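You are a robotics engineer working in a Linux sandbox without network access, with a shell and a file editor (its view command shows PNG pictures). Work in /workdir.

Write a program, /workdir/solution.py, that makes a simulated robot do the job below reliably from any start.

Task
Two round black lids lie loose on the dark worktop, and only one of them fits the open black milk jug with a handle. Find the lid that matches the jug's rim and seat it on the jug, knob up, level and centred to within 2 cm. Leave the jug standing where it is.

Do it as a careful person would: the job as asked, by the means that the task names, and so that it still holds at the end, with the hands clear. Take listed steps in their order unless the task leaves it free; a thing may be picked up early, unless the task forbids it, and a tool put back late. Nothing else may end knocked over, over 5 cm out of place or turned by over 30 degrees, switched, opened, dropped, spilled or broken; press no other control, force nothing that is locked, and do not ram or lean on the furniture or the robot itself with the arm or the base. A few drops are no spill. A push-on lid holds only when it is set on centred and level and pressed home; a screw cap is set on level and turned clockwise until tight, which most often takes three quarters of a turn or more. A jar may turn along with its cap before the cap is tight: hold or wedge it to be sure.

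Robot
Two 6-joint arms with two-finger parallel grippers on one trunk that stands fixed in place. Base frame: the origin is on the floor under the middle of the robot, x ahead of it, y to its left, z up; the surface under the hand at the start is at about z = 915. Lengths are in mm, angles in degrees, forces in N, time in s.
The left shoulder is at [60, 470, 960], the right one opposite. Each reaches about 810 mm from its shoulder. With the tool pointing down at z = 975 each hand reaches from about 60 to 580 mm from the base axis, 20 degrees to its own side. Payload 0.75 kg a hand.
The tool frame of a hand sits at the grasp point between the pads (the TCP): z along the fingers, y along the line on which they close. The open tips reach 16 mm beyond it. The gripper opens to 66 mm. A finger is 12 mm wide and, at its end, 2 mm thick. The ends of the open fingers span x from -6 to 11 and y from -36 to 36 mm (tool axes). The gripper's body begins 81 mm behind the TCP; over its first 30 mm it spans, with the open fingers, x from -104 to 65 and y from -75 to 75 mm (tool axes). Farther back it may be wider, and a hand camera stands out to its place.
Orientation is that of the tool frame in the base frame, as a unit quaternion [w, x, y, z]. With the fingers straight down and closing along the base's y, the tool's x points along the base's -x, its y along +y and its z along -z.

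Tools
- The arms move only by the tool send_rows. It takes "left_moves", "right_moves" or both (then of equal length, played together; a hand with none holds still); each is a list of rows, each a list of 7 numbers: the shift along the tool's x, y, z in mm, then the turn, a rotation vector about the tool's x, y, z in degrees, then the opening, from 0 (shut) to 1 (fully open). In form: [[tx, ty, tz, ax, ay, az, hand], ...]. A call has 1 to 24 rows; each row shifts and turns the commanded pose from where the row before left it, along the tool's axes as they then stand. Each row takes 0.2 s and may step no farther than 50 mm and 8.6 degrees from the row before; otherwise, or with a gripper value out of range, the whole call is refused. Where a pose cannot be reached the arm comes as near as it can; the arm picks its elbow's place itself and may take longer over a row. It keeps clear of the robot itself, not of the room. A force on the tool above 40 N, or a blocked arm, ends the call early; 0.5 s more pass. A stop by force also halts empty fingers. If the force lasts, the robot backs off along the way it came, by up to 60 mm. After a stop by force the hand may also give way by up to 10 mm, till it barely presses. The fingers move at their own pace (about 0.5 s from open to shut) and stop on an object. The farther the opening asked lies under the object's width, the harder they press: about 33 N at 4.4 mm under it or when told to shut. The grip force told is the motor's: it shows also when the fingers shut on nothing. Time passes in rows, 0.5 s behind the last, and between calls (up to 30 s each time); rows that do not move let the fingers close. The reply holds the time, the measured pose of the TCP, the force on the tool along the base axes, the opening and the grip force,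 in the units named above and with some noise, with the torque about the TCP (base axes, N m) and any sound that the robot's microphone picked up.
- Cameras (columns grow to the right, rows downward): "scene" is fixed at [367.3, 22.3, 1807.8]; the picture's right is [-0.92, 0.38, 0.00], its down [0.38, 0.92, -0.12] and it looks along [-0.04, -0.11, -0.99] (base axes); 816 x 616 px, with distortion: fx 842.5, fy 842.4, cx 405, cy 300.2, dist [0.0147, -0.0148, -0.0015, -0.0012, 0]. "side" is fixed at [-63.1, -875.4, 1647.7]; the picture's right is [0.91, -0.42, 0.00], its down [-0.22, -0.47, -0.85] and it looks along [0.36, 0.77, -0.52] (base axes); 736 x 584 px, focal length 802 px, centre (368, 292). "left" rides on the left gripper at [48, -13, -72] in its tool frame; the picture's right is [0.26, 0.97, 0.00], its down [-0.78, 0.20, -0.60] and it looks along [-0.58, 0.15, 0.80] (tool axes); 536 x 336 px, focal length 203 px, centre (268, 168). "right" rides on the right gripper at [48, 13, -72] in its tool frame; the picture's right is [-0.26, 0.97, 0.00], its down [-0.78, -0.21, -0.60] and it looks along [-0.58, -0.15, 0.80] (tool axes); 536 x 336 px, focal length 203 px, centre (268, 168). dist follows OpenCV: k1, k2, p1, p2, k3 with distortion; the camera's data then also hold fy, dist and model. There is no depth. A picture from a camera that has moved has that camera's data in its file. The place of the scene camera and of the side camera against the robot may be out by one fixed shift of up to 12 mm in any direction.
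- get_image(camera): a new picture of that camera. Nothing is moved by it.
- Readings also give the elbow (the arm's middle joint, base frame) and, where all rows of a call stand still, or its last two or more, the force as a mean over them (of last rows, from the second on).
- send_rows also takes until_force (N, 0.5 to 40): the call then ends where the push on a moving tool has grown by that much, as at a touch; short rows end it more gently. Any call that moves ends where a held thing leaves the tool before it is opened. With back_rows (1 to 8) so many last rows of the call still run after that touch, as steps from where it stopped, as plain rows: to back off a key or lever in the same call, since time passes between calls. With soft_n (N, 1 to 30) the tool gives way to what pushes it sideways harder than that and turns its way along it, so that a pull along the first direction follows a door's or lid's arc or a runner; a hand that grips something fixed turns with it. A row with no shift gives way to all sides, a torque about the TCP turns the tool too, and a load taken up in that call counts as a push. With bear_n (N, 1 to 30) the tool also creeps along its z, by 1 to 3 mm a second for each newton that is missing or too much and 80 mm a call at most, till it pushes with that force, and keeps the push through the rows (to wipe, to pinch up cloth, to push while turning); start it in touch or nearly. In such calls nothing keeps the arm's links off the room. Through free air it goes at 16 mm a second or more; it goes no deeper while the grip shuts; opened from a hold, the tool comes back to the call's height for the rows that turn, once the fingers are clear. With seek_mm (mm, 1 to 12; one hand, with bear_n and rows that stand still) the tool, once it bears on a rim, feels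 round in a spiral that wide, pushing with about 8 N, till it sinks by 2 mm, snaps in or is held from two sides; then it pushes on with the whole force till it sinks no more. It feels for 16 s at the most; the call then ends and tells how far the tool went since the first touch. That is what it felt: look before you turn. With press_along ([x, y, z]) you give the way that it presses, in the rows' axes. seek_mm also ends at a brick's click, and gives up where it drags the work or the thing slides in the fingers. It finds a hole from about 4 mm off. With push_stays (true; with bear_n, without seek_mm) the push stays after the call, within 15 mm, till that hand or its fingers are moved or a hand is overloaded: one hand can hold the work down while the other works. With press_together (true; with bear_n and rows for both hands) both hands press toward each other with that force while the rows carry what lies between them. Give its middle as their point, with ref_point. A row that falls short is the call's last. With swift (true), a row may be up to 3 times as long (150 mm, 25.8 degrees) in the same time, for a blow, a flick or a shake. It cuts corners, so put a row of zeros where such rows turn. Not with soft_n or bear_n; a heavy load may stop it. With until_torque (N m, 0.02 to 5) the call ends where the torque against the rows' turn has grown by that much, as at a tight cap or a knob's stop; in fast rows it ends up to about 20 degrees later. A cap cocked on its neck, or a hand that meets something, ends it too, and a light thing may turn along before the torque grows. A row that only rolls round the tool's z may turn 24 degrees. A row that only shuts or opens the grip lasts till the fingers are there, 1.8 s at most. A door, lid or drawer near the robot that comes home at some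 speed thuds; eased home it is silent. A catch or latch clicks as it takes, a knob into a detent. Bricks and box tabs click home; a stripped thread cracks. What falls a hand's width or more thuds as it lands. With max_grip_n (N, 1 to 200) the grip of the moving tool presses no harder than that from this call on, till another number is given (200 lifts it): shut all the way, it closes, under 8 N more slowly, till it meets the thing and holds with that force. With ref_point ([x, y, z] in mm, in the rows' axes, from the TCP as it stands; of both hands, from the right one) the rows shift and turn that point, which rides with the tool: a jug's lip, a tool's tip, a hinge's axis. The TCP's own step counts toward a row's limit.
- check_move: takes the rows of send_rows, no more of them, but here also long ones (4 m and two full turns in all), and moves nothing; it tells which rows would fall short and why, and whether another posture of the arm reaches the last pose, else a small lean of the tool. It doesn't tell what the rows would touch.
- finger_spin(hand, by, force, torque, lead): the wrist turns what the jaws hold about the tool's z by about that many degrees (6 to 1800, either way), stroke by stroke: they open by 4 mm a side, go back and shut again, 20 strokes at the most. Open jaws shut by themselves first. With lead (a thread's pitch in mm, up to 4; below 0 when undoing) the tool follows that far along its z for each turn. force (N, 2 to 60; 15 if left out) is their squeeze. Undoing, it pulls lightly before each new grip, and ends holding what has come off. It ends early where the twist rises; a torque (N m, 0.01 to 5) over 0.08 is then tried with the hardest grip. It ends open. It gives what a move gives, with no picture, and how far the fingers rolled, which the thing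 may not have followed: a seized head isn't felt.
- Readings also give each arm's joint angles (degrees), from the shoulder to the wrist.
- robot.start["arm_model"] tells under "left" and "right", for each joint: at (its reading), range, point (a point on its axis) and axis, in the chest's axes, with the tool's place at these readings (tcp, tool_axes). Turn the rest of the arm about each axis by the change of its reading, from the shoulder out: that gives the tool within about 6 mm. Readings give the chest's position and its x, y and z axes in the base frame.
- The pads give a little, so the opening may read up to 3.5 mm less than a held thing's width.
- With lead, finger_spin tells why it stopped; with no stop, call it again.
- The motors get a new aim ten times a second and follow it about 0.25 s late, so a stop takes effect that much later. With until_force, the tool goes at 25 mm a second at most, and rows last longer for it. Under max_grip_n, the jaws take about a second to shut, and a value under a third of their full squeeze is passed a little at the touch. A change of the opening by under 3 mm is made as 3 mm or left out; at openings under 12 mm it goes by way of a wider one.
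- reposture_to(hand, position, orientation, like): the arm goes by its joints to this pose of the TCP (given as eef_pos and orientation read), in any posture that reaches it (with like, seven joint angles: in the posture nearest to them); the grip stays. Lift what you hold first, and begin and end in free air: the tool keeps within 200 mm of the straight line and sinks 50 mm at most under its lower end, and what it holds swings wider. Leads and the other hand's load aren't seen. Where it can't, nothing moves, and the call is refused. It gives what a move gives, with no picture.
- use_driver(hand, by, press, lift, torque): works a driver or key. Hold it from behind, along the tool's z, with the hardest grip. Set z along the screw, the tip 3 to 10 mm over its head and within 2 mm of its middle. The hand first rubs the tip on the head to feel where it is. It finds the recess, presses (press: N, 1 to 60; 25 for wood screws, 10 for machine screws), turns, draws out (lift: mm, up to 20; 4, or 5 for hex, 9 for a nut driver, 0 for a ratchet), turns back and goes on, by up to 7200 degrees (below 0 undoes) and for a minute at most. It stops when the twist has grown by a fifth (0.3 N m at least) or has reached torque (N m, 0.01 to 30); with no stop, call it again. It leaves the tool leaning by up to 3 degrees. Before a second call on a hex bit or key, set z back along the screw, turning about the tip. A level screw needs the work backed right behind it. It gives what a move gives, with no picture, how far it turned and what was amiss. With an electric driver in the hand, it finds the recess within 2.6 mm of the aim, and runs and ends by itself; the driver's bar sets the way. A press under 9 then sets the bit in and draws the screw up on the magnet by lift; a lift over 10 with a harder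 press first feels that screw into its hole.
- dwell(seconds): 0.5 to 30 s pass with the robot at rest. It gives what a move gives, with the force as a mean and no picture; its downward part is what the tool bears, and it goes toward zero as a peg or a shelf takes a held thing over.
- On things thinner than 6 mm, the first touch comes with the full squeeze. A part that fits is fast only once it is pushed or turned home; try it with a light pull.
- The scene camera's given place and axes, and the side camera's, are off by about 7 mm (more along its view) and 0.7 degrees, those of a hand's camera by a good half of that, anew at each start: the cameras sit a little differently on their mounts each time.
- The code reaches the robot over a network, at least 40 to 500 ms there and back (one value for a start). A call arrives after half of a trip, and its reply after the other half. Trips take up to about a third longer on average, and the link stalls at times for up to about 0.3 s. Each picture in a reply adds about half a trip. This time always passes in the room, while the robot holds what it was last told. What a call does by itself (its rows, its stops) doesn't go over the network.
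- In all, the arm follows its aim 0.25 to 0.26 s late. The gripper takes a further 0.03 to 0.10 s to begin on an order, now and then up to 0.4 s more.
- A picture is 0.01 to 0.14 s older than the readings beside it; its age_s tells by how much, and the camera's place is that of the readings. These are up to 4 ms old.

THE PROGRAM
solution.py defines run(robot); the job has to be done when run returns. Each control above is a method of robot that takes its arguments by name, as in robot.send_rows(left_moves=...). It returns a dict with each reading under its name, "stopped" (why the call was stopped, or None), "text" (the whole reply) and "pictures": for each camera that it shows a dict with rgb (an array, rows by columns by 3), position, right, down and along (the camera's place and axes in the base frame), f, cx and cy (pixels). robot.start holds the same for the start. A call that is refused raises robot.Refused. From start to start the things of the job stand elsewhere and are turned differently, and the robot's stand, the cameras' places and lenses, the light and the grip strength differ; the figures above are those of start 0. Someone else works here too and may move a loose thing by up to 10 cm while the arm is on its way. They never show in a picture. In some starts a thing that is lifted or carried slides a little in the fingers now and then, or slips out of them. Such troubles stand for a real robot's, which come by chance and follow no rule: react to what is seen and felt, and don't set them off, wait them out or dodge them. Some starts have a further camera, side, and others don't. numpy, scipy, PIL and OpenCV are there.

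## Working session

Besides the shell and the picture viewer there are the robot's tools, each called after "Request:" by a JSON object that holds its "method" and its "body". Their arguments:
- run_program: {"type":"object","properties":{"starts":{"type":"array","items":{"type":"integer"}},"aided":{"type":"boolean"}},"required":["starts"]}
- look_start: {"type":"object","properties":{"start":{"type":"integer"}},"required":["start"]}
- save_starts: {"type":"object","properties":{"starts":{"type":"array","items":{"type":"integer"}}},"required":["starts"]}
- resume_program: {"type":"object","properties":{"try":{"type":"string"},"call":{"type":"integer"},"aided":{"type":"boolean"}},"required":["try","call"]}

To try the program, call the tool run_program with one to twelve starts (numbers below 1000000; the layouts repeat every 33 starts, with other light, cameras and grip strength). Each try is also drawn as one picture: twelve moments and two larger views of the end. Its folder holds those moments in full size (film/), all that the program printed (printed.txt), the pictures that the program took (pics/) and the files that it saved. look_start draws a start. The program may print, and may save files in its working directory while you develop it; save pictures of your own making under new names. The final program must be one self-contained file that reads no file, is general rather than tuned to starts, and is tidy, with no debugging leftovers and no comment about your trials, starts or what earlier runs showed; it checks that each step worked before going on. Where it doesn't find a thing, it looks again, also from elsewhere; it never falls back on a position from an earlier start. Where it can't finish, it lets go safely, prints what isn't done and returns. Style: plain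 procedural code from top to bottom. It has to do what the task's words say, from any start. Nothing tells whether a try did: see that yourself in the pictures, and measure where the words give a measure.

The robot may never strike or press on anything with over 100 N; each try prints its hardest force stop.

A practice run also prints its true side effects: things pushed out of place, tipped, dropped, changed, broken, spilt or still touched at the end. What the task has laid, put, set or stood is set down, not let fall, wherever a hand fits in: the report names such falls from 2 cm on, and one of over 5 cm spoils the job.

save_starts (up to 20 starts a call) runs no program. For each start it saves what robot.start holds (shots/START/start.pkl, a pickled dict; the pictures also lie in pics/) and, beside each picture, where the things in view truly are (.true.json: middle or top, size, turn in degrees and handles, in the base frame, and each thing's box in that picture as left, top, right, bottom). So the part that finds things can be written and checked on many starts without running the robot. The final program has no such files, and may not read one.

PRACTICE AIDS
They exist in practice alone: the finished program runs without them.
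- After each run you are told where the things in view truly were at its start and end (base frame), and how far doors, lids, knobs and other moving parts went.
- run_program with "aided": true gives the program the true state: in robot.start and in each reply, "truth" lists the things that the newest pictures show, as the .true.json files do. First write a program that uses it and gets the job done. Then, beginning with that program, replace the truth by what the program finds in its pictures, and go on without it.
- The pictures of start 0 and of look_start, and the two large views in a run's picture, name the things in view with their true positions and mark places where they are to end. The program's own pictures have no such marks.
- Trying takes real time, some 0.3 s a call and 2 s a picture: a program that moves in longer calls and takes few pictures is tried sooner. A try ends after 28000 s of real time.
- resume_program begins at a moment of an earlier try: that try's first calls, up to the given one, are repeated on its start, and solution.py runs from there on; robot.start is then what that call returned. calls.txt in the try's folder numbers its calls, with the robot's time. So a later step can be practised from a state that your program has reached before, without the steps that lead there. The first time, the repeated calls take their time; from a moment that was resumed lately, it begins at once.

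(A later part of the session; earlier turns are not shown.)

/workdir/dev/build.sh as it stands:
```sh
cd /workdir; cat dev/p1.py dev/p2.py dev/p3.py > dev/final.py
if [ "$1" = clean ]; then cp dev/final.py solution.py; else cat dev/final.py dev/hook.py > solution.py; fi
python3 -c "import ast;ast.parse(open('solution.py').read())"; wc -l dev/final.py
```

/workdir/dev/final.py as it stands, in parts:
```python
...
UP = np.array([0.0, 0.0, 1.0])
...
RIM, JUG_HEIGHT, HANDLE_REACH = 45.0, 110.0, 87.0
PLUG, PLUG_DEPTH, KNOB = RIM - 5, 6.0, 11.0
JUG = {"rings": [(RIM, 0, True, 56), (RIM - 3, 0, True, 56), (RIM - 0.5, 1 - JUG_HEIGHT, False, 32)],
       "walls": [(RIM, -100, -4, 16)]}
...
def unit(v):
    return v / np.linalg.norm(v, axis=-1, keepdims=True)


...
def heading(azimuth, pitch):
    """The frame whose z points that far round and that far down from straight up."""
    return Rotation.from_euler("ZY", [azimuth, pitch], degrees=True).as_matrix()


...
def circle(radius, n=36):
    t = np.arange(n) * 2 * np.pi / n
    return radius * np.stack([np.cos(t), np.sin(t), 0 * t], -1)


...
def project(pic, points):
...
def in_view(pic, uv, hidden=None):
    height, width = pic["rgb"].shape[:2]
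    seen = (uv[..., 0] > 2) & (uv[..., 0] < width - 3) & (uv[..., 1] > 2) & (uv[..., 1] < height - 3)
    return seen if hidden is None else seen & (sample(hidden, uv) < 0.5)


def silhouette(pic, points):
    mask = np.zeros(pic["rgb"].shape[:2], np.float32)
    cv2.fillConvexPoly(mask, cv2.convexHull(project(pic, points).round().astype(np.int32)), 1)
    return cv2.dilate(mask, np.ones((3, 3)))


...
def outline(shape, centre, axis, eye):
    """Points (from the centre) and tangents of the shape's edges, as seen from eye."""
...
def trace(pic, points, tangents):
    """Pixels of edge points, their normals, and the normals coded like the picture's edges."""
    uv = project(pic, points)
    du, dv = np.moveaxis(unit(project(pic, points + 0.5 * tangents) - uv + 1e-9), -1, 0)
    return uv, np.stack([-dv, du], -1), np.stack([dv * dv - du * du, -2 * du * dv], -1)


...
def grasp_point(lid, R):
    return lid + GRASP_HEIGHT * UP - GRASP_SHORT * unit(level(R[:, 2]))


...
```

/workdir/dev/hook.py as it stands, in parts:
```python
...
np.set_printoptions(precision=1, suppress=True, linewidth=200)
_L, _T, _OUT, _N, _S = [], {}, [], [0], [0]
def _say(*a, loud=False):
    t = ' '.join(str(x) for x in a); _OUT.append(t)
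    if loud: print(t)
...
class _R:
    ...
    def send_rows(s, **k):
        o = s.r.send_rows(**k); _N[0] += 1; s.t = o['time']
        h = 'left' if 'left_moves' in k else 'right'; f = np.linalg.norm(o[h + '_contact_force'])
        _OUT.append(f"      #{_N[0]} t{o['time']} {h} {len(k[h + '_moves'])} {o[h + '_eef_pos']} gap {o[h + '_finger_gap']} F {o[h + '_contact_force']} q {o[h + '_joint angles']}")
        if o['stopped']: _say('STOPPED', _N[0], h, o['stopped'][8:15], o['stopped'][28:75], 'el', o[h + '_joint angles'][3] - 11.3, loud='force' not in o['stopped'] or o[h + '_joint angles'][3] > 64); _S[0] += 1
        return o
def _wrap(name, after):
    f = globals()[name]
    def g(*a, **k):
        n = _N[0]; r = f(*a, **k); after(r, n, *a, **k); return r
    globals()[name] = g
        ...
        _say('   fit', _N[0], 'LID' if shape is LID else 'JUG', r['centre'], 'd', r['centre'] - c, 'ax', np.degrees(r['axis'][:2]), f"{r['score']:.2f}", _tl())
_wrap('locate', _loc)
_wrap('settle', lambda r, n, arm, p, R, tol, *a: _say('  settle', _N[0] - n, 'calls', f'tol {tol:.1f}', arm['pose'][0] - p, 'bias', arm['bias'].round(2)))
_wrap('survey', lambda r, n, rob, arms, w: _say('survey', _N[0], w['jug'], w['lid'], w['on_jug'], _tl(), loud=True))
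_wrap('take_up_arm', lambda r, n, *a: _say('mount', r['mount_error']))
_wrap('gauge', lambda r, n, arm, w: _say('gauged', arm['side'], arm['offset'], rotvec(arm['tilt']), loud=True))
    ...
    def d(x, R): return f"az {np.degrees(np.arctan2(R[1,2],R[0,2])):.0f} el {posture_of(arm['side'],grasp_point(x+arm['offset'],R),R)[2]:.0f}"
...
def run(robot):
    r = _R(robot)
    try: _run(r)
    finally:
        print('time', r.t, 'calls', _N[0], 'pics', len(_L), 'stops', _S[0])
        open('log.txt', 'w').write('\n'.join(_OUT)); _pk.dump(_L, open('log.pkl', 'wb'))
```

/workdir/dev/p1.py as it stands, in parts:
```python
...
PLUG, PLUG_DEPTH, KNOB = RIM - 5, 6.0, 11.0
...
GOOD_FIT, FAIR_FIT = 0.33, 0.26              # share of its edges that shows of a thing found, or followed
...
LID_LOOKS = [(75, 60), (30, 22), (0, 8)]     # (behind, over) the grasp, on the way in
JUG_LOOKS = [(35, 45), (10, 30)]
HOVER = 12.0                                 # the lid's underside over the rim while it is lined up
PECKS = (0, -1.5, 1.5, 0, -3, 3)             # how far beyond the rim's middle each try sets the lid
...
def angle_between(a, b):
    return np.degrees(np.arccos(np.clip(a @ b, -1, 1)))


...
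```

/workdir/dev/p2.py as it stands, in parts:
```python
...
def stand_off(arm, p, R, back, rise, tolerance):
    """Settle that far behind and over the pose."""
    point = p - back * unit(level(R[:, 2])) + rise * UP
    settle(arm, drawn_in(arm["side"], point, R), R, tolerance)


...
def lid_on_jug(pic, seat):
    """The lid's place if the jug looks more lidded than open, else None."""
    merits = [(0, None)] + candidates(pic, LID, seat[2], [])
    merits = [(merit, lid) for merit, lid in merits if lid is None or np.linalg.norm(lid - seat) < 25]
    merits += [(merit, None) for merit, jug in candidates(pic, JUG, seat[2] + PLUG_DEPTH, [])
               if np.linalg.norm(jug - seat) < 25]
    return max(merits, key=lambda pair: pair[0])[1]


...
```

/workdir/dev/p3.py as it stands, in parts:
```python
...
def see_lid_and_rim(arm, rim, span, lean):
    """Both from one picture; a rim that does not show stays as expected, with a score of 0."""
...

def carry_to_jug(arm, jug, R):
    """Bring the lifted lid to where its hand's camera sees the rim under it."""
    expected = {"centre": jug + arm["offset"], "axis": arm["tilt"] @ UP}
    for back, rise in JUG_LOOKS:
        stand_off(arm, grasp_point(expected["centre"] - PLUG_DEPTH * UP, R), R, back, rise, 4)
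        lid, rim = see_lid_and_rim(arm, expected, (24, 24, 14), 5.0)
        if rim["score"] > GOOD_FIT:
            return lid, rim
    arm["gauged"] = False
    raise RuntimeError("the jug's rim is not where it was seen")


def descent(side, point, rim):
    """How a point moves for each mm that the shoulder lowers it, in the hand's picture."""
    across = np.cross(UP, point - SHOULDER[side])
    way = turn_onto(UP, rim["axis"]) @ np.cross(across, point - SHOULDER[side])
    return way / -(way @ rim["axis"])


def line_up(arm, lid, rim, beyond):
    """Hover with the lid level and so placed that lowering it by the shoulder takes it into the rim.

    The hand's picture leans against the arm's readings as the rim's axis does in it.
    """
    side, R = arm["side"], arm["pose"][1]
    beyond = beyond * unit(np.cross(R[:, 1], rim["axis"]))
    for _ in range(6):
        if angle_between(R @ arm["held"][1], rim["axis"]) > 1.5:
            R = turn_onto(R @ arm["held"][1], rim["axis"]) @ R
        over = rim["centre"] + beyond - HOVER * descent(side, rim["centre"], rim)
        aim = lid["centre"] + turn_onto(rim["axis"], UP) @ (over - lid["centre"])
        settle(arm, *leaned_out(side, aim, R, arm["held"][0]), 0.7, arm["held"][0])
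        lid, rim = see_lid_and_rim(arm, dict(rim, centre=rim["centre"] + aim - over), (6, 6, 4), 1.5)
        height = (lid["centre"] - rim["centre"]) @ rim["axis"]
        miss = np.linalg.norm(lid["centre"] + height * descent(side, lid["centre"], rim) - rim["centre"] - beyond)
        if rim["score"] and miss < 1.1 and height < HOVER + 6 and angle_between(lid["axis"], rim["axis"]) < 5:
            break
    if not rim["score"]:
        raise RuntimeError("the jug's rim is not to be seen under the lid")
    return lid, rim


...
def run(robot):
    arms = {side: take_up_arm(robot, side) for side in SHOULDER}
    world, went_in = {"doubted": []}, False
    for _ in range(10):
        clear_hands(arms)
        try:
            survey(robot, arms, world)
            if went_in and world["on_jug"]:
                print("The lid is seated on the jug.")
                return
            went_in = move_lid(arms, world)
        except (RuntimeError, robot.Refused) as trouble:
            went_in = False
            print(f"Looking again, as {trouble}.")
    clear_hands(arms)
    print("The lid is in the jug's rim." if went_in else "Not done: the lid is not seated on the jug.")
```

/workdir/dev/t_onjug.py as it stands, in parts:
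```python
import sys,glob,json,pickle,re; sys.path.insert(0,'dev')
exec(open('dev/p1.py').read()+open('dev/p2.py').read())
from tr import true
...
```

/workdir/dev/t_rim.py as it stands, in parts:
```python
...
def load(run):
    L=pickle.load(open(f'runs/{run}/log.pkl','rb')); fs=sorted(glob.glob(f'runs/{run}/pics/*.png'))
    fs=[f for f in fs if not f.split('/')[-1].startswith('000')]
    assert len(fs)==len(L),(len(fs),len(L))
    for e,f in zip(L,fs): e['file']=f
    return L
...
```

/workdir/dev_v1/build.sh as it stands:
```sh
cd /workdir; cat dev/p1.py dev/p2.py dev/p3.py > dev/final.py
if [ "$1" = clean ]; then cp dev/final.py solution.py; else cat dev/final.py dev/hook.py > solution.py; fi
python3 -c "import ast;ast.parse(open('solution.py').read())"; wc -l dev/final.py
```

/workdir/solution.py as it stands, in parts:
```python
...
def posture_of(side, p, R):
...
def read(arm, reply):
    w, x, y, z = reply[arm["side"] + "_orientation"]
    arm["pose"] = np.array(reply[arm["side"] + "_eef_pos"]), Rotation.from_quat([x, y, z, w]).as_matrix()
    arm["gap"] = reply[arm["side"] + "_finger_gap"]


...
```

View /tmp/a.png

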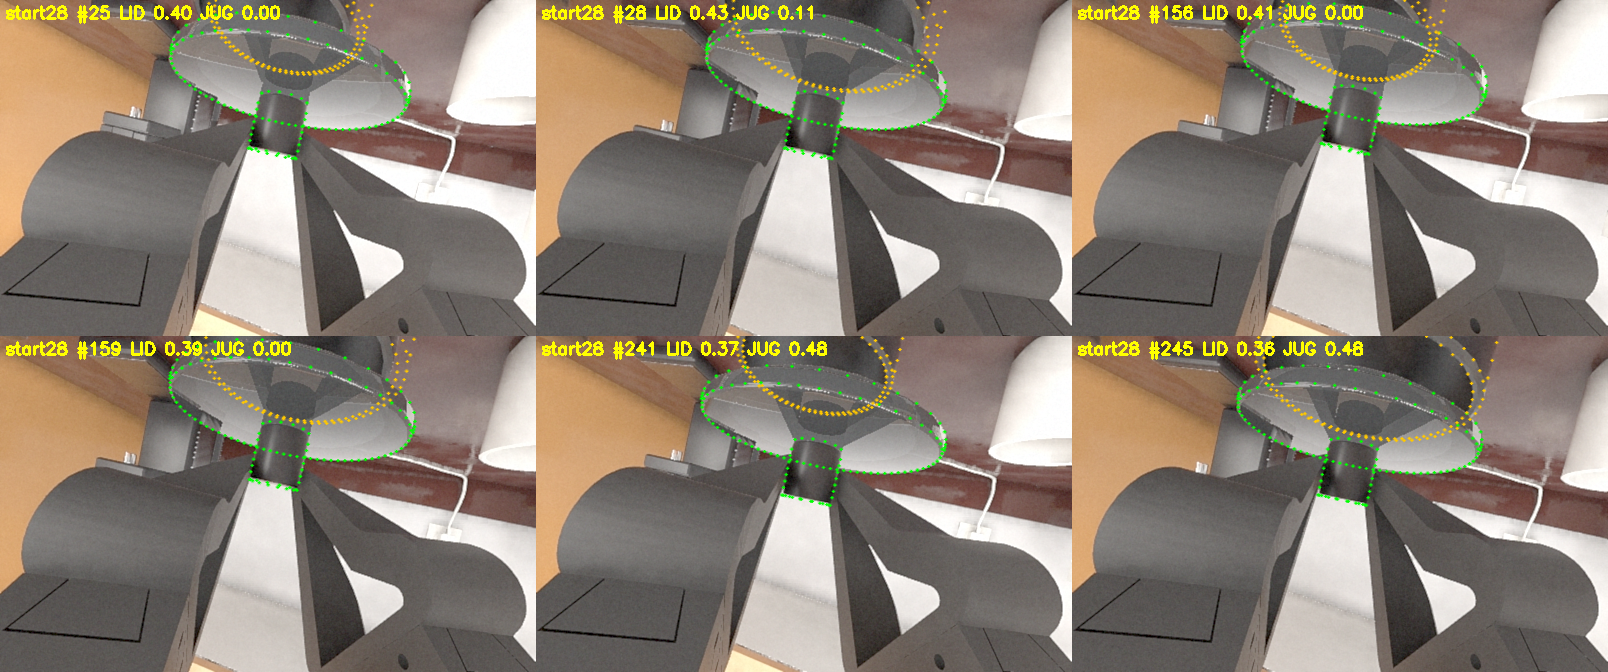

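```bash
cd /workdir; grep -E '^      #|STOPPED' runs/015_start28/log.txt | sed -e 's/^ *//' | awk '{n=substr($1,2)+0} /^#/{keep=(n>=29&&n<=44)||(n>=103&&n<=142)} keep' | sed -e 's/in row.*limit//' -e 's/gap [0-9.]* F \[[^]]*\]//' | awk '/^STOP/{printf " STOP"; next} {printf "\n%s", $0}' | cut -c1-110; echo; grep -n -i "stop" runs/015_start28/calls.txt | head -3 | cut -c1-600; for s in 6 10 3 5 9; do grep -E "fit .* JUG" runs/015_start$s/log.txt | sed -e 's/lid.*//' | tail -n +2 | tr -s ' ' | sed -e 's/JUG \[[^]]*\]//' | tr '\n' '|'; echo; done
```

```text
#29 t67.4 left 7 [433.7, 148.1, 1137.1]  q [49.5, -5.9, 0.0, 103.1, -47.5, 30.9, 58.8]
#30 t72.2 left 20 [485.3, -102.4, 1110.6]  q [54.2, 45.5, 0.0, 27.7, -3.9, 48.4, 3.1]
#31 t74.8 left 9 [501.6, -131.6, 983.5]  q [54.3, 53.3, 0.0, 37.4, -4.5, 30.9, 4.1]
#32 t76.0 left 2 [501.6, -131.3, 978.2]  q [54.3, 53.4, 0.0, 38.1, -4.8, 30.2, 4.5]
#33 t77.2 left 2 [500.5, -132.0, 965.8]  q [54.4, 54.2, 0.0, 38.3, -4.0, 30.2, 4.0]
#34 t78.4 left 2 [501.3, -132.4, 965.4]  q [54.4, 54.4, 0.0, 38.3, -4.5, 30.0, 4.4]
#35 t79.6 left 2 [501.1, -132.0, 964.3]  q [54.4, 54.4, 0.0, 38.4, -4.6, 29.9, 4.5]
#36 t80.8 left 2 [501.5, -132.6, 964.0]  q [54.4, 54.5, 0.0, 38.4, -4.9, 29.5, 4.9]
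#37 t82.0 left 2 [501.6, -132.9, 963.3]  q [54.4, 54.5, 0.0, 38.5, -4.6, 29.4, 4.5]
#38 t83.7 left 2 [501.2, -133.1, 965.2]  q [54.4, 54.5, 0.0, 38.2, -4.4, 29.6, 4.5]
#39 t87.7 left 16 [484.3, -111.6, 1118.2]  q [54.6, 37.7, 0.0, 48.8, -7.4, 21.7, 7.4]
#40 t89.9 left 7 [423.7, -32.1, 1186.3]  q [54.9, 13.9, 0.0, 74.4, -7.7, 19.3, 7.7]
#41 t95.5 left 24 [151.1, 424.4, 1146.9]  q [23.1, -46.5, 0.0, 109.4, 1.9, 113.9, 24.2]
#43 t107.5 left 17 [406.6, 199.8, 1195.4]  q [37.5, -16.4, 0.0, 99.3, 1.4, 39.2, -0.6]
#44 t109.5 left 6 [410.9, 194.5, 1101.7]  q [37.9, -14.7, 0.0, 116.3, 1.9, 19.7, -1.0]
#103 t205.2 left 5 [504.1, -136.4, 963.3]  q [54.7, 52.5, 0.0, 46.8, -12.7, 16.0, 12.8]
#104 t207.2 left 6 [504.0, -134.0, 987.8]  q [54.7, 50.3, 0.0, 47.4, -14.3, 15.9, 14.3]
#105 t208.4 left 2 [504.5, -134.8, 986.4]  q [54.7, 50.1, 0.0, 49.3, -18.7, 12.1, 18.8]
#106 t210.2 left 5 [505.8, -138.2, 964.1]  q [54.7, 52.6, 0.0, 47.8, -16.7, 12.6, 16.7]
#107 t212.3 left 6 [503.6, -135.0, 987.9]  q [54.7, 49.9, 0.0, 49.7, -18.5, 11.5, 18.4]
#108 t213.5 left 2 [506.0, -136.6, 996.1]  q [54.7, 49.7, 0.0, 50.3, -26.9, 8.6, 26.9]
#109 t215.4 left 5 [507.6, -139.4, 968.7]  q [54.7, 52.5, 0.0, 48.8, -24.3, 9.1, 24.3]
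#110 t217.0 left 4 [504.0, -138.4, 973.2]  q [54.7, 52.4, 0.0, 45.5, -11.3, 16.6, 11.4]
#111 t218.1 left 2 [504.2, -138.5, 968.8]  q [54.7, 52.9, 0.0, 44.9, -11.0, 17.4, 11.3]
#112 t219.3 left 2 [504.6, -139.0, 966.2]  q [54.7, 53.2, 0.0, 44.9, -11.3, 17.1, 11.4]
#113 t220.5 left 2 [505.3, -139.6, 963.0]  q [54.8, 53.7, 0.0, 44.3, -11.4, 17.4, 11.6]
#114 t221.7 left 2 [504.7, -140.8, 961.5]  q [54.8, 54.1, 0.0, 43.8, -10.1, 17.6, 10.2]
#115 t223.5 left 2 [504.8, -141.0, 954.4]  q [54.8, 54.7, 0.0, 43.7, -10.3, 17.6, 10.3]
#116 t227.7 left 17 [485.5, -114.7, 1137.3]  q [54.9, 37.0, 0.0, 50.3, -12.5, 14.7, 12.7]
#117 t229.9 left 7 [436.7, -48.0, 1185.2]  q [55.0, 17.0, 0.0, 74.0, -16.9, 10.8, 17.1]
#118 t235.6 left 24 [148.7, 422.0, 1143.9]  q [24.5, -47.3, 0.0, 110.4, 2.1, 113.1, 25.4]
#119 t236.6 left 1 [148.1, 422.4, 1143.7]  q [24.5, -47.4, 0.0, 110.5, 2.1, 113.2, 25.5]
#121 t249.5 left 22 [383.7, 21.7, 1201.5]  q [55.6, 4.5, 0.0, 76.9, -6.5, 38.3, 5.8]
#122 t253.2 left 14 [454.0, -79.6, 1002.3]  q [55.4, 33.1, 0.0, 71.3, -12.2, 16.5, 11.7]
#123 t254.9 left 5 [451.6, -77.7, 1032.5]  q [55.4, 30.5, 0.0, 71.7, -11.9, 15.9, 11.6]
#124 t256.1 left 2 [453.2, -77.6, 1030.1]  q [55.4, 30.4, 0.0, 73.7, -17.5, 11.9, 17.2]
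#125 t257.8 left 4 [455.0, -80.5, 1000.3]  q [55.4, 33.1, 0.0, 73.4, -16.9, 12.0, 16.9]
#126 t259.6 left 5 [452.4, -78.4, 1030.3]  q [55.4, 30.3, 0.0, 73.6, -16.2, 12.0, 16.1]
#127 t260.8 left 2 [453.9, -78.7, 1034.5]  q [55.4, 30.0, 0.0, 75.4, -26.4, 7.9, 26.2]
#128 t262.4 left 4 [456.0, -81.3, 1006.1]  q [55.3, 32.6, 0.0, 75.2, -26.7, 7.8, 26.5]
#130 t265.4 left 7 [482.7, -119.6, 979.6]  q [54.7, 45.4, 0.0, 54.2, -3.8, 19.7, 4.8]
#132 t267.9 left 5 [504.0, -138.4, 950.6]  q [54.6, 55.8, 0.0, 39.9, -6.8, 24.4, 7.1]
#133 t269.5 left 6 [503.5, -137.5, 963.1]  q [54.6, 54.6, 0.0, 40.1, -6.6, 24.5, 6.6] STOP
#134 t271.3 left 5 [504.5, -137.9, 1005.1]  q [54.4, 54.3, 0.0, 33.0, -4.3, 31.4, 4.3]
#135 t272.7 left 3 [506.5, -140.8, 988.4]  q [54.4, 54.6, 0.0, 36.3, -4.6, 26.6, 4.6]
#136 t274.5 left 5 [507.8, -141.2, 948.6]  q [54.4, 57.8, 0.0, 36.2, -5.1, 26.2, 5.0]
#137 t276.3 left 6 [507.7, -140.1, 965.2]  q [54.4, 56.3, 0.0, 36.6, -5.4, 26.2, 5.4] STOP
#138 t278.1 left 5 [507.3, -139.9, 975.2]  q [54.4, 55.3, 0.0, 37.1, -5.3, 25.9, 5.6]
#139 t279.3 left 2 [505.0, -136.1, 983.8]  q [54.4, 54.0, 0.0, 37.3, -5.2, 28.1, 5.4]
#140 t281.1 left 5 [504.4, -136.9, 960.4]  q [54.4, 56.0, 0.0, 36.6, -4.6, 28.7, 4.5]
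#141 t282.4 left 2 [504.8, -137.0, 958.1]  q [54.4, 56.6, 0.0, 35.7, -4.6, 29.7, 4.6]
#142 t283.6 left 2 [503.1, -138.8, 958.9]  q [54.6, 56.8, 0.0, 35.2, -4.9, 30.1, 4.9]

 fit 41  d [-4.7 -5.9 5.9] ax [-1. 0.9] 0.59 | fit 65  d [ 0.3 -4.9 1.8] ax [-2.3 1.8] 0.55 | fit 76  d [-0.7 -0.6 1.4] ax [-2.3 1.3] 0.48 |
 fit 33  d [-3.3 -3.4 -2.3] ax [0.1 3.7] 0.40 | fit 37  d [0.9 0.4 2.8] ax [0.7 3.5] 0.45 |
 fit 33  d [-4.8 1.1 -1.7] ax [ 2. -2.1] 0.57 | fit 38  d [ 0.5 0.5 -0.3] ax [ 2.1 -2. ] 0.57 | fit 53  d [-0.2 -0.3 0.1] ax [ 2. -1.9] 0.58 | fit 56  d [ 0.1 -0.1 0.2] ax [ 1.9 -1.8] 0.59 |
 fit 25  d [-6. 2.9 1.7] ax [ 1.9 -1.5] 0.47 | fit 37  d [-1.1 0.4 0.6] ax [ 1.7 -1. ] 0.41 | fit 42  d [ 0. 0. -0.4] ax [ 2.1 -0.7] 0.46 |
 fit 24  d [4.8 5.3 9.6] ax [-2.3 -4.1] 0.52 | fit 27  d [0.5 1.2 0.1] ax [-1.7 -4.1] 0.55 | fit 38  d [-0.7 -0.4 0.1] ax [-1.9 -3.8] 0.47 |
```

```bash
cd /workdir; sed -n 30,44p runs/015_start28/calls.txt | cut -c1-300; ls runs/015_start28; grep -n -B1 -A8 "set the lid down" runs/015_start6/log.txt | head -3; awk '/^picked/{p=1} p' runs/015_start6/log.txt | sed -e 's/^ *//' -e 's/gap [0-9.]* F \[[^]]*\]//' | head -24 | cut -c1-120
```

```text
30 72.2 s send_rows
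31 74.8 s send_rows
32 76.0 s send_rows
33 77.2 s send_rows
34 78.4 s send_rows
35 79.6 s send_rows
36 80.8 s send_rows
37 82.0 s send_rows
38 83.7 s send_rows
39 87.7 s send_rows
40 89.9 s send_rows
41 95.5 s send_rows
42 95.8 s get_image
43 107.5 s send_rows
44 109.5 s send_rows
calls.txt
film
film.png
log.pkl
log.txt
pics
printed.txt
solution.py
picked 23 gap 20.6 held [22.   0.  18.9]
#24 t52.0 right 16 [536.4, -157.5, 1122.8]  q [38.3, 6.3, 0.0, 96.2, -64.8, 15.9, 76.6]
#25 t54.3 right 9 [523.9, -63.5, 1092.2]  q [45.7, 20.9, 0.0, 70.4, -22.2, 39.1, 31.8]
settle 1 calls tol 15.0 [-5.  -1.3 -6.1] bias [-0.1 -0.1 -1.1 -0.5 -0.1  0.3]
#26 t56.7 right 9 [531.6, -58.1, 969.1]  q [45.7, 27.4, 0.0, 85.4, -48.3, 19.4, 60.4]
#27 t57.7 right 2 [529.4, -60.5, 962.4]  q [45.5, 27.4, 0.0, 86.2, -47.2, 19.1, 59.4]
settle 2 calls tol 4.0 [0.5 1.7 1.1] bias [-0.3 -0.5  0.2 -0.7 -0.2  0.4]
#28 t58.7 right 2 [529.2, -61.6, 955.5]  q [45.5, 27.9, 0.0, 86.4, -47.5, 19.1, 59.8]
#29 t59.7 right 2 [529.0, -61.6, 949.0]  q [45.5, 28.5, 0.0, 86.4, -47.2, 19.1, 59.5]
#30 t60.6 right 2 [528.3, -61.6, 944.0]  q [45.5, 28.9, 0.0, 86.5, -46.8, 19.1, 59.0]
#31 t61.6 right 2 [528.8, -62.1, 940.8]  q [45.4, 29.2, 0.0, 86.5, -46.9, 19.1, 58.6]
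#32 t62.6 right 2 [529.3, -61.9, 940.5]  q [45.4, 29.3, 0.0, 86.5, -47.8, 18.8, 59.5]
#33 t63.6 right 2 [529.1, -61.7, 939.8]  q [45.4, 29.4, 0.0, 86.5, -47.5, 18.8, 58.9]
#34 t65.0 right 2 [529.5, -61.2, 939.5]  q [45.4, 29.5, 0.0, 86.4, -47.4, 18.8, 59.1]
#35 t68.8 right 16 [515.1, -74.8, 1107.7]  q [45.6, 13.5, 0.0, 86.7, -47.2, 19.2, 59.3]
#36 t70.3 right 5 [516.6, -72.9, 1179.3]  q [45.6, 13.2, 0.0, 73.1, -28.4, 30.7, 38.7]
#37 t75.5 right 23 [161.4, -412.9, 1180.6]  q [30.3, -39.1, 0.0, 99.1, -0.7, 120.1, 29.7]
survey 38 [ 580.1  135.  1025. ] [522.8 -41.7 915. ] False lid [521.0, -43.0, 932.0] tilt 0 jug [575.4 133.5] z 970.0 ti
plan left t 55 cost 0.4  az -48 el 58 -> az -9 el 65
#39 t83.2 left 21 [523.2, 176.5, 1210.4]  q [32.2, 6.9, 0.0, 68.5, 0.8, 50.1, -0.2]
#40 t85.0 left 6 [528.6, 170.6, 1100.5]  q [32.4, 7.1, 0.0, 89.0, 0.9, 30.0, -0.4]
fit 41 JUG [ 575.4  129.1 1030.9] d [-4.7 -5.9  5.9] ax [-1.   0.9] 0.59 lid [521.0, -43.0, 932.0] tilt 0 jug [575.4 133
gauged left [-6.  -4.8  4.5] [-0.9 -1.   0. ]
plan left t 55 cost 0.4  az -40 el 58 -> az -9 el 66
```

```bash
cd /workdir; python3 - <<'E'
p=open('dev/hook.py').read()
p=p.replace('''        if o['stopped']: _say(''','''        _X.append((_N[0], k, {a: b for a, b in o.items() if a not in ('pictures', 'truth')}))
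        if o['stopped']: _say(''')
p=p.replace("_L, _T, _OUT,","_X = []\n_L, _T, _OUT,")
p=p.replace("_pk.dump(_L, open('log.pkl', 'wb'))","_pk.dump(_L, open('log.pkl', 'wb')); _pk.dump(_X, open('rows.pkl', 'wb'))")
p=p.replace("_wrap('locate', _loc)","""_wrap('locate', _loc)
def _gl(r, n, arm, *a):
    _OUT[-1] += ' lag ' + str(posture_of(arm['side'], *arm['aim']) - posture_of(arm['side'], *arm['pose']))
_wrap('glide', _gl)""")
open('dev/hook.py','w').write(p)
E
sh dev/build.sh; cat >> solution.py <<'E'
_sv = survey
_cnt = [0]
def survey(*a):
    _cnt[0] += 1
    if _cnt[0] > 1: raise SystemExit
    _sv(*a)
_run0 = run
def run(robot):
    try: _run0(robot)
    except SystemExit: pass
E
```

```text
796 dev/final.py
```

Request:
{"method": "run_program", "body": {"starts": [28], "aided": true}}

```text
start 28: the program ran to its end; ended at 100 s after 44 calls; force stops 3, the hardest at 40 N; side effects: none; picture: runs/016_start28/film.png
truly, at the start (base frame, mm): frother lid middle [511.0, -128.0, 932.0], turned -78.0 degrees; frother jug middle [475.0, 121.0, 970.0], turned -37.0 degrees; frother whisk middle [458.0, 134.0, 929.0], turned to 0.0 degrees (shut 0.0, open 360.0); fridge door middle [370.0, -977.0, 1223.0], turned to -0.0 degrees (shut 0.0, open 105.0); used mug middle [573.0, 341.0, 961.0], turned 40.0 degrees
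truly, at the end (base frame, mm): frother lid middle [508.0, -130.0, 932.0], turned -79.0 degrees; frother jug middle [475.0, 121.0, 970.0], turned -37.0 degrees; blender lid middle [510.0, -310.0, 934.0], turned 0.0 degrees
truly, parts that move: frother whisk turns from 0 (shut) to 360 (open) degrees: 0 at the start, 0 to 0 on the way, 0 at the end; fridge door turns from 0 (shut) to 105 (open) degrees: -0 at the start, -0 to -0 on the way, -0 at the end; dishwasher wash button slides from 0 (shut) to 2 (open) mm: -0 at the start, -0 to -0 on the way, -0 at the end; frother button slides from 0 (shut) to 2 (open) mm: -0 at the start, -0 to -0 on the way, -0 at the end; capsule lid turns from 0 (shut) to 100 (open) degrees: -0 at the start, -0 to -0 on the way, -0 at the end; short coffee button slides from 0 (shut) to 2 (open) mm: -0 at the start, -0 to -0 on the way, -0 at the end; long coffee button slides from 0 (shut) to 2 (open) mm: -0 at the start, -0 to -0 on the way, -0 at the end
survey 5 [ 468.9  144.2 1025. ] [ 519.6 -117.4  915. ] False lid [511.0, -128.0, 932.0] tilt 0 jug [458.2 133.6] z 970.0 tilt 0
gauged left [-14.1 -14.2   7.2] [-1.7 -1.6  0. ]
plan left t 55 cost 1.0  az -52 el 30 -> az -23 el 94
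Looking again, as the jug's rim is not where it was seen.
time 100.0 calls 44 pics 7 stops 3
```

```bash
cd /workdir; grep -E '^      #|STOP' runs/016_start28/log.txt | sed -e 's/^ *//' -e 's/gap [0-9.]* F \[[^]]*\]//' -e 's/ t[0-9.]* left//' -e 's/in row.*limit//'| sed -n 5,60p | cut -c1-140; python3 - <<'E'
import pickle,re
X=pickle.load(open('/workdir/runs/016_start28/rows.pkl','rb'))
print(X[5][2].keys()); print(X[5][2]['text'])
base=set(re.sub(r'[-\d.]+','',l) for l in X[5][2]['text'].split('\n'))
for n,k,o in X:
    for l in o['text'].split('\n'):
        if re.sub(r'[-\d.]+','',l) not in base: print(n,l[:400])
E
```

```text
#6 17 [415.9, 191.6, 1211.7]  q [37.8, -12.2, 0.0, 90.4, 0.7, 47.0, -0.6] lag [-0.8  1.  -0.5 -0.7 -0.7  0.1]
#7 6 [419.5, 187.9, 1114.3]  q [37.9, -12.1, 0.0, 109.4, 1.2, 27.6, -1.0] lag [-0.7  0.4  0.3 -0.6 -0.4  0.2]
#9 7 [399.6, 200.2, 1167.9]  q [38.2, -19.4, 0.0, 109.9, 1.4, 27.1, -1.3] lag [-0.4 -0.6 -0.2 -0.7  0.1  0.1]
#10 3 [398.3, 201.5, 1201.4]  q [38.2, -19.4, 0.0, 103.4, 1.0, 33.7, -0.9] lag [-0.3 -0.2 -0.9 -0.5  0.2  0.2]
#11 10 [398.2, 13.9, 1212.8]  q [54.2, 9.6, 0.0, 66.0, -2.9, 47.0, 3.2] lag [-0.1  0.9 -0.8  0.1 -0.1  0.1]
#12 14 [457.3, -68.6, 1015.3]  q [54.2, 31.4, 0.0, 70.8, -6.0, 20.2, 6.8] lag [-0.1  0.7 -0.1  0.1  0.1  0. ]
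#14 5 [486.0, -107.9, 971.5]  q [54.3, 44.8, 0.0, 55.4, -6.9, 21.9, 6.7] lag [-0.3  0.5 -0.4 -0.2 -0.2 -0.1]
#16 5 [501.8, -132.6, 962.2]  q [54.6, 53.9, 0.0, 40.5, -6.6, 27.1, 6.5] lag [-0.2 -0.1  0.8  0.2 -0.9 -0.1]
#18 2 [500.2, -133.2, 952.2]  q [54.6, 54.1, 0.0, 42.1, -6.0, 25.3, 6.1] lag [ 0.  -0.2  0.4  0.4  0.   0. ]
#19 2 [499.0, -132.2, 949.6]  q [54.6, 54.0, 0.0, 42.2, -5.6, 26.0, 5.7] lag [ 0.2 -0.1  0.   0.3  0.1  0.1]
#20 2 [500.6, -130.6, 949.2]  q [54.3, 54.0, 0.0, 42.2, -5.1, 26.1, 5.1] lag [ 0.2  0.  -0.3  0.2  0.1  0.1]
#21 2 [501.2, -130.8, 951.8]  q [54.3, 54.1, 0.0, 41.6, -4.6, 26.5, 4.5] lag [ 0.1 -0.   0.2 -0.1 -0.4  0. ]
#22 17 [501.3, -130.6, 964.8]  q [54.3, 53.1, 0.0, 41.4, -4.9, 26.8, 4.8]
STOPPED 22 left  at 40  el 30.099999999999998 lag [0. 0. 0. 0. 0. 0.]
#23 19 [488.6, -111.4, 1138.5]  q [54.3, 38.8, 0.0, 43.3, -6.0, 25.2, 5.7] lag [ 0.1 -1.6 -1.6  0.4  1.2 -0.2]
#24 6 [478.9, -99.5, 1191.7]  q [54.2, 34.6, 0.0, 43.1, -4.6, 25.5, 4.4] lag [ 0.  -1.9 -1.2 -0.2  0.7 -0. ]
#25 14 [411.2, 153.0, 1132.1]  q [51.7, -8.9, 0.0, 106.0, -46.0, 33.3, 58.2] lag [ 0.2 -0.4 -0.9 -0.4  1.   0.2]
#26 4 [416.7, 148.3, 1107.2]  q [51.5, -6.0, 0.0, 106.1, -45.8, 33.4, 58.0] lag [ 0.1  1.2 -1.  -0.1  0.8  0.3]
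#27 2 [417.9, 146.7, 1100.2]  q [51.5, -5.2, 0.0, 106.1, -45.6, 33.4, 58.0] lag [ 0.   1.2 -1.1 -0.3  0.9  0.3]
#29 3 [441.0, 137.3, 1081.8]  q [49.7, -0.1, 0.0, 103.3, -46.1, 31.5, 57.8] lag [ 0.1  1.1 -1.6 -0.1  1.   0.3]
#31 7 [432.3, 148.0, 1133.1]  q [49.7, -5.7, 0.0, 103.0, -46.2, 31.7, 58.0] lag [ 0.  -1.2 -1.3 -0.   0.9  0.3]
#32 20 [484.0, -99.1, 1112.2]  q [54.1, 45.2, 0.0, 27.4, -3.5, 49.8, 2.7] lag [-0.3  0.6 -1.   0.   0.6  0.1]
#33 9 [501.7, -132.6, 981.6]  q [54.5, 53.8, 0.0, 36.8, -5.0, 31.2, 4.4] lag [-0.3  0.   0.9 -0.1 -0.3 -0.4]
#34 2 [500.8, -132.8, 974.4]  q [54.5, 53.9, 0.0, 37.8, -4.8, 30.4, 4.4] lag [-0.2  0.4 -0.1  0.1  0.6 -0.1]
#35 2 [501.0, -132.7, 969.0]  q [54.5, 54.3, 0.0, 37.9, -4.9, 30.3, 4.6] lag [-0.2  0.4 -0.1  0.   0.6 -0.1]
#36 2 [500.1, -133.4, 960.9]  q [54.5, 54.8, 0.0, 38.0, -4.3, 30.1, 3.9] lag [-0.2  0.3 -0.2 -0.2  0.6 -0.1]
#37 2 [500.0, -133.5, 960.8]  q [54.5, 54.9, 0.0, 37.9, -4.5, 30.1, 4.1] lag [-0.1  0.8 -0.3 -0.1  0.8 -0.2]
#38 2 [500.0, -133.6, 960.7]  q [54.5, 54.9, 0.0, 37.9, -4.6, 30.1, 4.1] lag [-0.1  1.2 -0.2 -0.1  0.7 -0.2]
#39 2 [499.9, -133.6, 961.5]  q [54.5, 54.9, 0.0, 37.7, -4.4, 30.4, 4.1] lag [-0.2  1.2 -0.  -0.2  0.5 -0.1]
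#40 17 [499.5, -132.1, 982.2]  q [54.6, 53.2, 0.0, 37.8, -4.9, 30.9, 4.5]
STOPPED 40 left  at 40  el 26.499999999999996 lag [0. 0. 0. 0. 0. 0.]
#41 16 [492.2, -121.5, 1096.1]  q [54.6, 44.1, 0.0, 38.2, -5.4, 30.8, 4.7]
STOPPED 41 left  at 40 el 26.900000000000002 lag [0. 0. 0. 0. 0. 0.]
#42 6 [488.0, -120.2, 1119.3]  q [54.6, 42.5, 0.0, 37.9, -4.0, 30.6, 4.0] lag [-0.1 -2.7  0.1 -0.3 -0.1  0.3]
#43 7 [433.9, -44.9, 1188.6]  q [54.7, 18.2, 0.0, 65.9, -4.6, 26.1, 4.8] lag [-0.  -1.5 -0.7 -0.3  0.6  0.3]
#44 24 [162.7, 414.7, 1176.2]  q [27.0, -40.1, 0.0, 100.5, 0.9, 118.7, 27.0] lag [-1.9  0.5 -1.1 -3.3  0.8 -0.3]
dict_keys(['stopped', 'text', 'time', 'left_eef_pos', 'left_orientation', 'left_contact_force', 'left_torque', 'left_finger_gap', 'left_gripper_force', 'left_joint angles', 'left_elbow', 'right_eef_pos', 'right_orientation', 'right_contact_force', 'right_torque', 'right_finger_gap', 'right_gripper_force', 'right_joint angles', 'right_elbow', "left joints allow a turn about the tool's z of", 'chest position', 'chest axes'])
time: 27.9
left_eef_pos: [419.5, 187.9, 1114.3]
left_orientation: [0.437, 0.289, 0.837, -0.155]
left_contact_force: [4.1, -3.0, 6.7]
left_torque: [0.32, 0.31, 0.02]
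left_finger_gap: 66.0
left_gripper_force: 0.0
left_joint angles: [37.9, -12.1, 0.0, 109.4, 1.2, 27.6, -1.0]
left_elbow: [56.0, 473.0, 1266.2]
right_eef_pos: [159.0, -415.1, 1180.3]
right_orientation: [0.004, 0.001, 1.0, -0.006]
right_contact_force: [-1.9, -2.5, -3.6]
right_torque: [0.12, -0.19, 0.08]
right_finger_gap: 66.0
right_gripper_force: 0.1
right_joint angles: [30.4, -39.7, 0.0, 99.4, -1.0, 120.3, 30.0]
right_elbow: [-66.2, -543.8, 1229.1]
left joints allow a turn about the tool's z of: [170.0, -170.0]
chest position: [0.1, -0.1, 960.1]
chest axes: [[1.0, 0.0, 0.0], [0.0, 1.0, 0.0], [0.0, 0.0, 1.0]]
2 right joints allow a turn about the tool's z of: [170.0, -170.0]
3 right joints allow a turn about the tool's z of: [150.0, -190.0]
4 right joints allow a turn about the tool's z of: [140.0, -200.0]
21 left_mean force: [-16.16, 22.3, -0.18]
21 right_mean force: [-0.96, -1.2, -1.17]
22 stops so far: 1, the hardest at 40 N
22 stopped in row 5 (left hand): the force on the tool passed its limit at 40 N (the readings are from after the stop); the commanded pose is now the measured one
23 stops so far: 1, the hardest at 40 N
24 stops so far: 1, the hardest at 40 N
25 stops so far: 1, the hardest at 40 N
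26 stops so far: 1, the hardest at 40 N
27 stops so far: 1, the hardest at 40 N
29 stops so far: 1, the hardest at 40 N
31 stops so far: 1, the hardest at 40 N
32 stops so far: 1, the hardest at 40 N
33 stops so far: 1, the hardest at 40 N
34 stops so far: 1, the hardest at 40 N
35 stops so far: 1, the hardest at 40 N
36 stops so far: 1, the hardest at 40 N
37 stops so far: 1, the hardest at 40 N
38 stops so far: 1, the hardest at 40 N
39 left_mean force: [-1.18, 0.88, 0.69]
39 right_mean force: [-0.07, -0.02, -0.42]
39 stops so far: 1, the hardest at 40 N
40 stops so far: 2, the hardest at 40 N
40 stopped in row 7 (left hand): the force on the tool passed its limit at 40 N (the readings are from after the stop); the commanded pose is now the measured one
41 stops so far: 3, the hardest at 40 N
41 stopped in row 14 (left hand): the force on the tool passed its limit at 40 N (the readings are from after the stop); the commanded pose is now the measured one
42 stops so far: 3, the hardest at 40 N
43 stops so far: 3, the hardest at 40 N
44 stops so far: 3, the hardest at 40 N
```

```bash
cd /workdir; cat > dev/t_side.py <<'E'
import sys; sys.path.insert(0,'dev')
from final import *
np.set_printoptions(precision=1,suppress=True,linewidth=200)
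def view(t,slip,back,h,aside,s=1):
    R=heading(0,180-t); rim=np.zeros(3); lidc=np.array([-back,aside,h]); p=grasp_point(lidc,R)+slip*UP
    pic=dict(rgb=np.zeros((336,536,3)),position=p+R@[48,-13*s,-72],right=R@unit(np.array([.26*s,.97,0])),down=R@unit(np.array([-.78,.2*s,-.6])),along=R@unit(np.array([-.58,.15*s,.8])),f=203,cx=268,cy=168)
    body = np.vstack([circle(RIM + 3) + 10 * UP, circle(RIM + 3) + 5 * UP, circle(PLUG + 1), circle(KNOB) + 34 * UP])
    hid=silhouette(pic,lidc+body)
    pts,tan=outline(JUG,rim,UP,pic['position']); uv,n,_=trace(pic,pts,tan); seen=in_view(pic,uv,hid)
    J=np.array([((project(pic,pts+m/5)-uv)*n).sum(1)*5 for m in [*np.eye(3)]]+[((project(pic,pts+np.radians(np.cross(a,pts))/5)-uv)*n).sum(1)*5 for a in np.eye(3)[:2]])[:,seen]
    C=np.linalg.inv(J@J.T/0.7**2+np.diag([.01,.01,.01,1,1]))
    return seen.sum(),np.sqrt(C[0,0])
for t in (55,61):
  for slip in (0,4,8,12):
    print('t',t,'slip',slip,' hover %d/%.1f'%view(t,slip,0,12,0),' look1 %d/%.1f'%view(t,slip,35,39,0),' (20,16) %d/%.1f'%view(t,slip,20,16,0), ' (50,39) %d/%.1f'%view(t,slip,50,39,0))
    if slip<8: continue
    for back,h in ((0,14),(12,14),(25,14),(25,25)):
        print('    ',back,h,' '.join('%+d:%d/%.1f'%(a,*view(t,slip,back,h,a)) for a in (-35,-25,-15,15,25,35)))
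E
python3 dev/t_side.py
```

```text
t 55 slip 0  hover 35/0.1  look1 43/0.2  (20,16) 42/0.3  (50,39) 50/0.4
t 55 slip 4  hover 24/0.1  look1 26/0.3  (20,16) 33/0.4  (50,39) 38/0.6
t 55 slip 8  hover 17/0.2  look1 13/0.6  (20,16) 14/0.9  (50,39) 15/1.8
     0 14 -35:40/0.2 -25:28/0.7 -15:22/0.5 +15:14/0.6 +25:15/0.9 +35:15/1.4
     12 14 -35:45/1.2 -25:40/1.0 -15:29/0.8 +15:15/0.2 +25:16/0.4 +35:16/0.7
     25 14 -35:31/0.4 -25:12/6.0 -15:6/0.6 +15:15/0.5 +25:17/0.7 +35:20/0.8
     25 25 -35:41/1.4 -25:37/1.2 -15:24/1.4 +15:11/0.3 +25:13/0.4 +35:13/0.8
t 55 slip 12  hover 9/2.8  look1 4/6.4  (20,16) 2/8.6  (50,39) 0/10.0
     0 14 -35:31/1.4 -25:24/1.5 -15:18/1.8 +15:8/1.0 +25:8/7.0 +35:10/7.2
     12 14 -35:42/1.3 -25:31/1.7 -15:19/2.1 +15:6/1.0 +25:9/6.7 +35:12/7.0
     25 14 -35:27/2.7 -25:6/6.9 -15:3/8.1 +15:4/0.8 +25:12/5.5 +35:16/6.0
     25 25 -35:33/2.1 -25:23/2.4 -15:13/3.3 +15:3/1.7 +25:5/7.5 +35:9/7.5
t 61 slip 0  hover 44/0.1  look1 48/0.2  (20,16) 55/0.2  (50,39) 66/0.2
t 61 slip 4  hover 32/0.1  look1 31/0.4  (20,16) 45/0.2  (50,39) 39/0.3
t 61 slip 8  hover 20/0.4  look1 18/0.9  (20,16) 22/0.4  (50,39) 21/0.4
     0 14 -35:41/0.2 -25:31/0.2 -15:25/0.2 +15:16/0.8 +25:14/1.3 +35:14/1.9
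     12 14 -35:49/0.3 -25:46/0.3 -15:34/0.3 +15:18/0.4 +25:15/0.8 +35:17/1.3
     25 14 -35:36/0.4 -25:26/2.6 -15:18/2.7 +15:16/0.3 +25:18/0.3 +35:19/0.5
     25 25 -35:50/0.4 -25:36/0.8 -15:30/0.3 +15:16/0.7 +25:14/1.3 +35:13/1.9
t 61 slip 12  hover 11/2.3  look1 8/5.5  (20,16) 8/4.6  (50,39) 7/6.6
     0 14 -35:30/1.4 -25:25/1.5 -15:18/1.7 +15:8/1.6 +25:8/2.5 +35:8/3.0
     12 14 -35:42/1.1 -25:29/1.8 -15:20/2.0 +15:7/0.9 +25:9/1.2 +35:9/7.8
     25 14 -35:31/2.4 -25:18/3.0 -15:8/5.1 +15:5/0.6 +25:9/1.1 +35:12/7.2
     25 25 -35:30/1.6 -25:21/2.7 -15:15/3.0 +15:4/6.7 +25:5/2.1 +35:4/8.6
```

```bash
cd /workdir; python3 - <<'E'
p=open('dev/p1.py').read()
p=p.replace('''JUG_LOOKS = [(35, 45), (10, 30)]
''','''JUG_LOOKS = [(35, 45), (12, 30)]
SIDE_STEP = {"left": -35.0, "right": 35.0}   # along the tool's y, to look past a lid that hides the rim
''')
open('dev/p1.py','w').write(p)
p=open('dev/p3.py').read()
old=p[p.index("def carry_to_jug"):p.index("def descent")]
new='''def carry_to_jug(arm, jug, R):
    """Bring the lifted lid to where its hand's camera sees the rim, under it or else beside it."""
    expected = {"centre": jug + arm["offset"], "axis": arm["tilt"] @ UP}
    p = grasp_point(expected["centre"] - PLUG_DEPTH * UP, R)
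    for (back, rise), aside in zip(JUG_LOOKS, (0, SIDE_STEP[arm["side"]])):
        stand_off(arm, p + aside * R[:, 1], R, back, rise, 4)
        lid, rim = see_lid_and_rim(arm, expected, (24, 24, 14), 3.0)
        if rim["score"] > GOOD_FIT:
            return lid, rim
    arm["gauged"] = False
    raise RuntimeError("the jug's rim is not where it was seen")


'''
p=p.replace(old,new)
p=p.replace('''        if rim["score"] and miss < 1.1 and height < HOVER + 6 and angle_between(lid["axis"], rim["axis"]) < 5:
            break
    if not rim["score"]:
        raise RuntimeError("the jug's rim is not to be seen under the lid")
    return lid, rim
''','''        if miss < 1.1 and height < HOVER + 6 and angle_between(lid["axis"], rim["axis"]) < 5:
            break
    return lid, rim
''')
p=p.replace('''            if went_in and world["on_jug"]:''','''            if went_in and np.linalg.norm(world["lid"] - world["seat"]) < 20:''')
open('dev/p3.py','w').write(p)
p=open('dev/p2.py').read()
p=p.replace("if lid is None or np.linalg.norm(lid - seat) < 25]","if lid is None or np.linalg.norm(lid - seat) < RIM]")
open('dev/p2.py','w').write(p)
p=open('dev/hook.py').read()
p=p.replace('''        if o['stopped']: _say(''','''        for l in o['text'].split('\\n'):
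            if not l.startswith(('time', 'left', 'right', 'chest', 'stops so far', 'stopped in row')): _say('TEXT', _N[0], l[:200], loud=True)
        if o['stopped']: _say(''')
open('dev/hook.py','w').write(p)
E
sh dev/build.sh; cat dev/t_onjug.py | head -40
```

```text
796 dev/final.py
import sys,glob,json,pickle,re; sys.path.insert(0,'dev')
exec(open('dev/p1.py').read()+open('dev/p2.py').read())
from tr import true
from multiprocessing import Pool
np.set_printoptions(precision=0,suppress=True)
def film(run):
    s=int(run.split('start')[1]); L=pickle.load(open(run+'/log.pkl','rb')); pic=[e for e in L if e['cam']=='scene'][0]['pic']
    pic=with_worktop(with_edges(dict(pic,rgb=cv2.imread(sorted(glob.glob(run+'/film/*.png'))[-1])[:,:,::-1].copy())))
    t=true(s); f=lambda c:[(round(m,2),int(np.linalg.norm(x[:2]-t['jug']))) for m,x in c]
    return f"{run} {pic['rgb'].shape} onjug {f(candidates(pic,LID,1019.,[]))} lids {f(candidates(pic,LID,915.,[]))} jugs {f(candidates(pic,JUG,1025.,[]))}"
def start(i):
    pic=with_worktop(with_edges(pickle.load(open(f'shots/{i}/start.pkl','rb'))['pictures']['scene'])); t=true(i)
    c=[(round(m,2),int(np.linalg.norm(x[:2]-t['jug']))) for m,x in candidates(pic,LID,1019.,[])]
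    J,Ls=candidates(pic,JUG,1025.,[]),candidates(pic,LID,915.,[]); jug,lid=best_pair(J,Ls)
    e=lambda x,k: 999 if x is None else int(np.linalg.norm(x[:2]-t[k]))
    return i,[x for x in c if x[1]<50],e(jug,'jug'),e(lid,'lid'),max([m for m,x in Ls if e(x,'lid')<35]+[0]),max([m for m,x in Ls if e(x,'lid')>35 and e(x,'jug')>60]+[0])
with Pool(2) as p:
    for r in p.imap(film,[r for r in sorted(glob.glob('runs/009*')+glob.glob('runs/010*'))]): print(r.replace('np.float64','').replace('np.float32',''))
    R=p.map(start,sorted(int(x.split('/')[1]) for x in glob.glob('shots/*')))
print('open jug taken as lidded',[(r[0],r[1]) for r in R if r[1]]); print('bad',[(r[0],r[2],r[3]) for r in R if max(r[2:4])>35])
print('lid merit',np.percentile([r[4] for r in R],[0,5,10,25,50,100]).round(2).tolist(),'false',sorted(round(float(r[5]),2) for r in R)[-6:])
```

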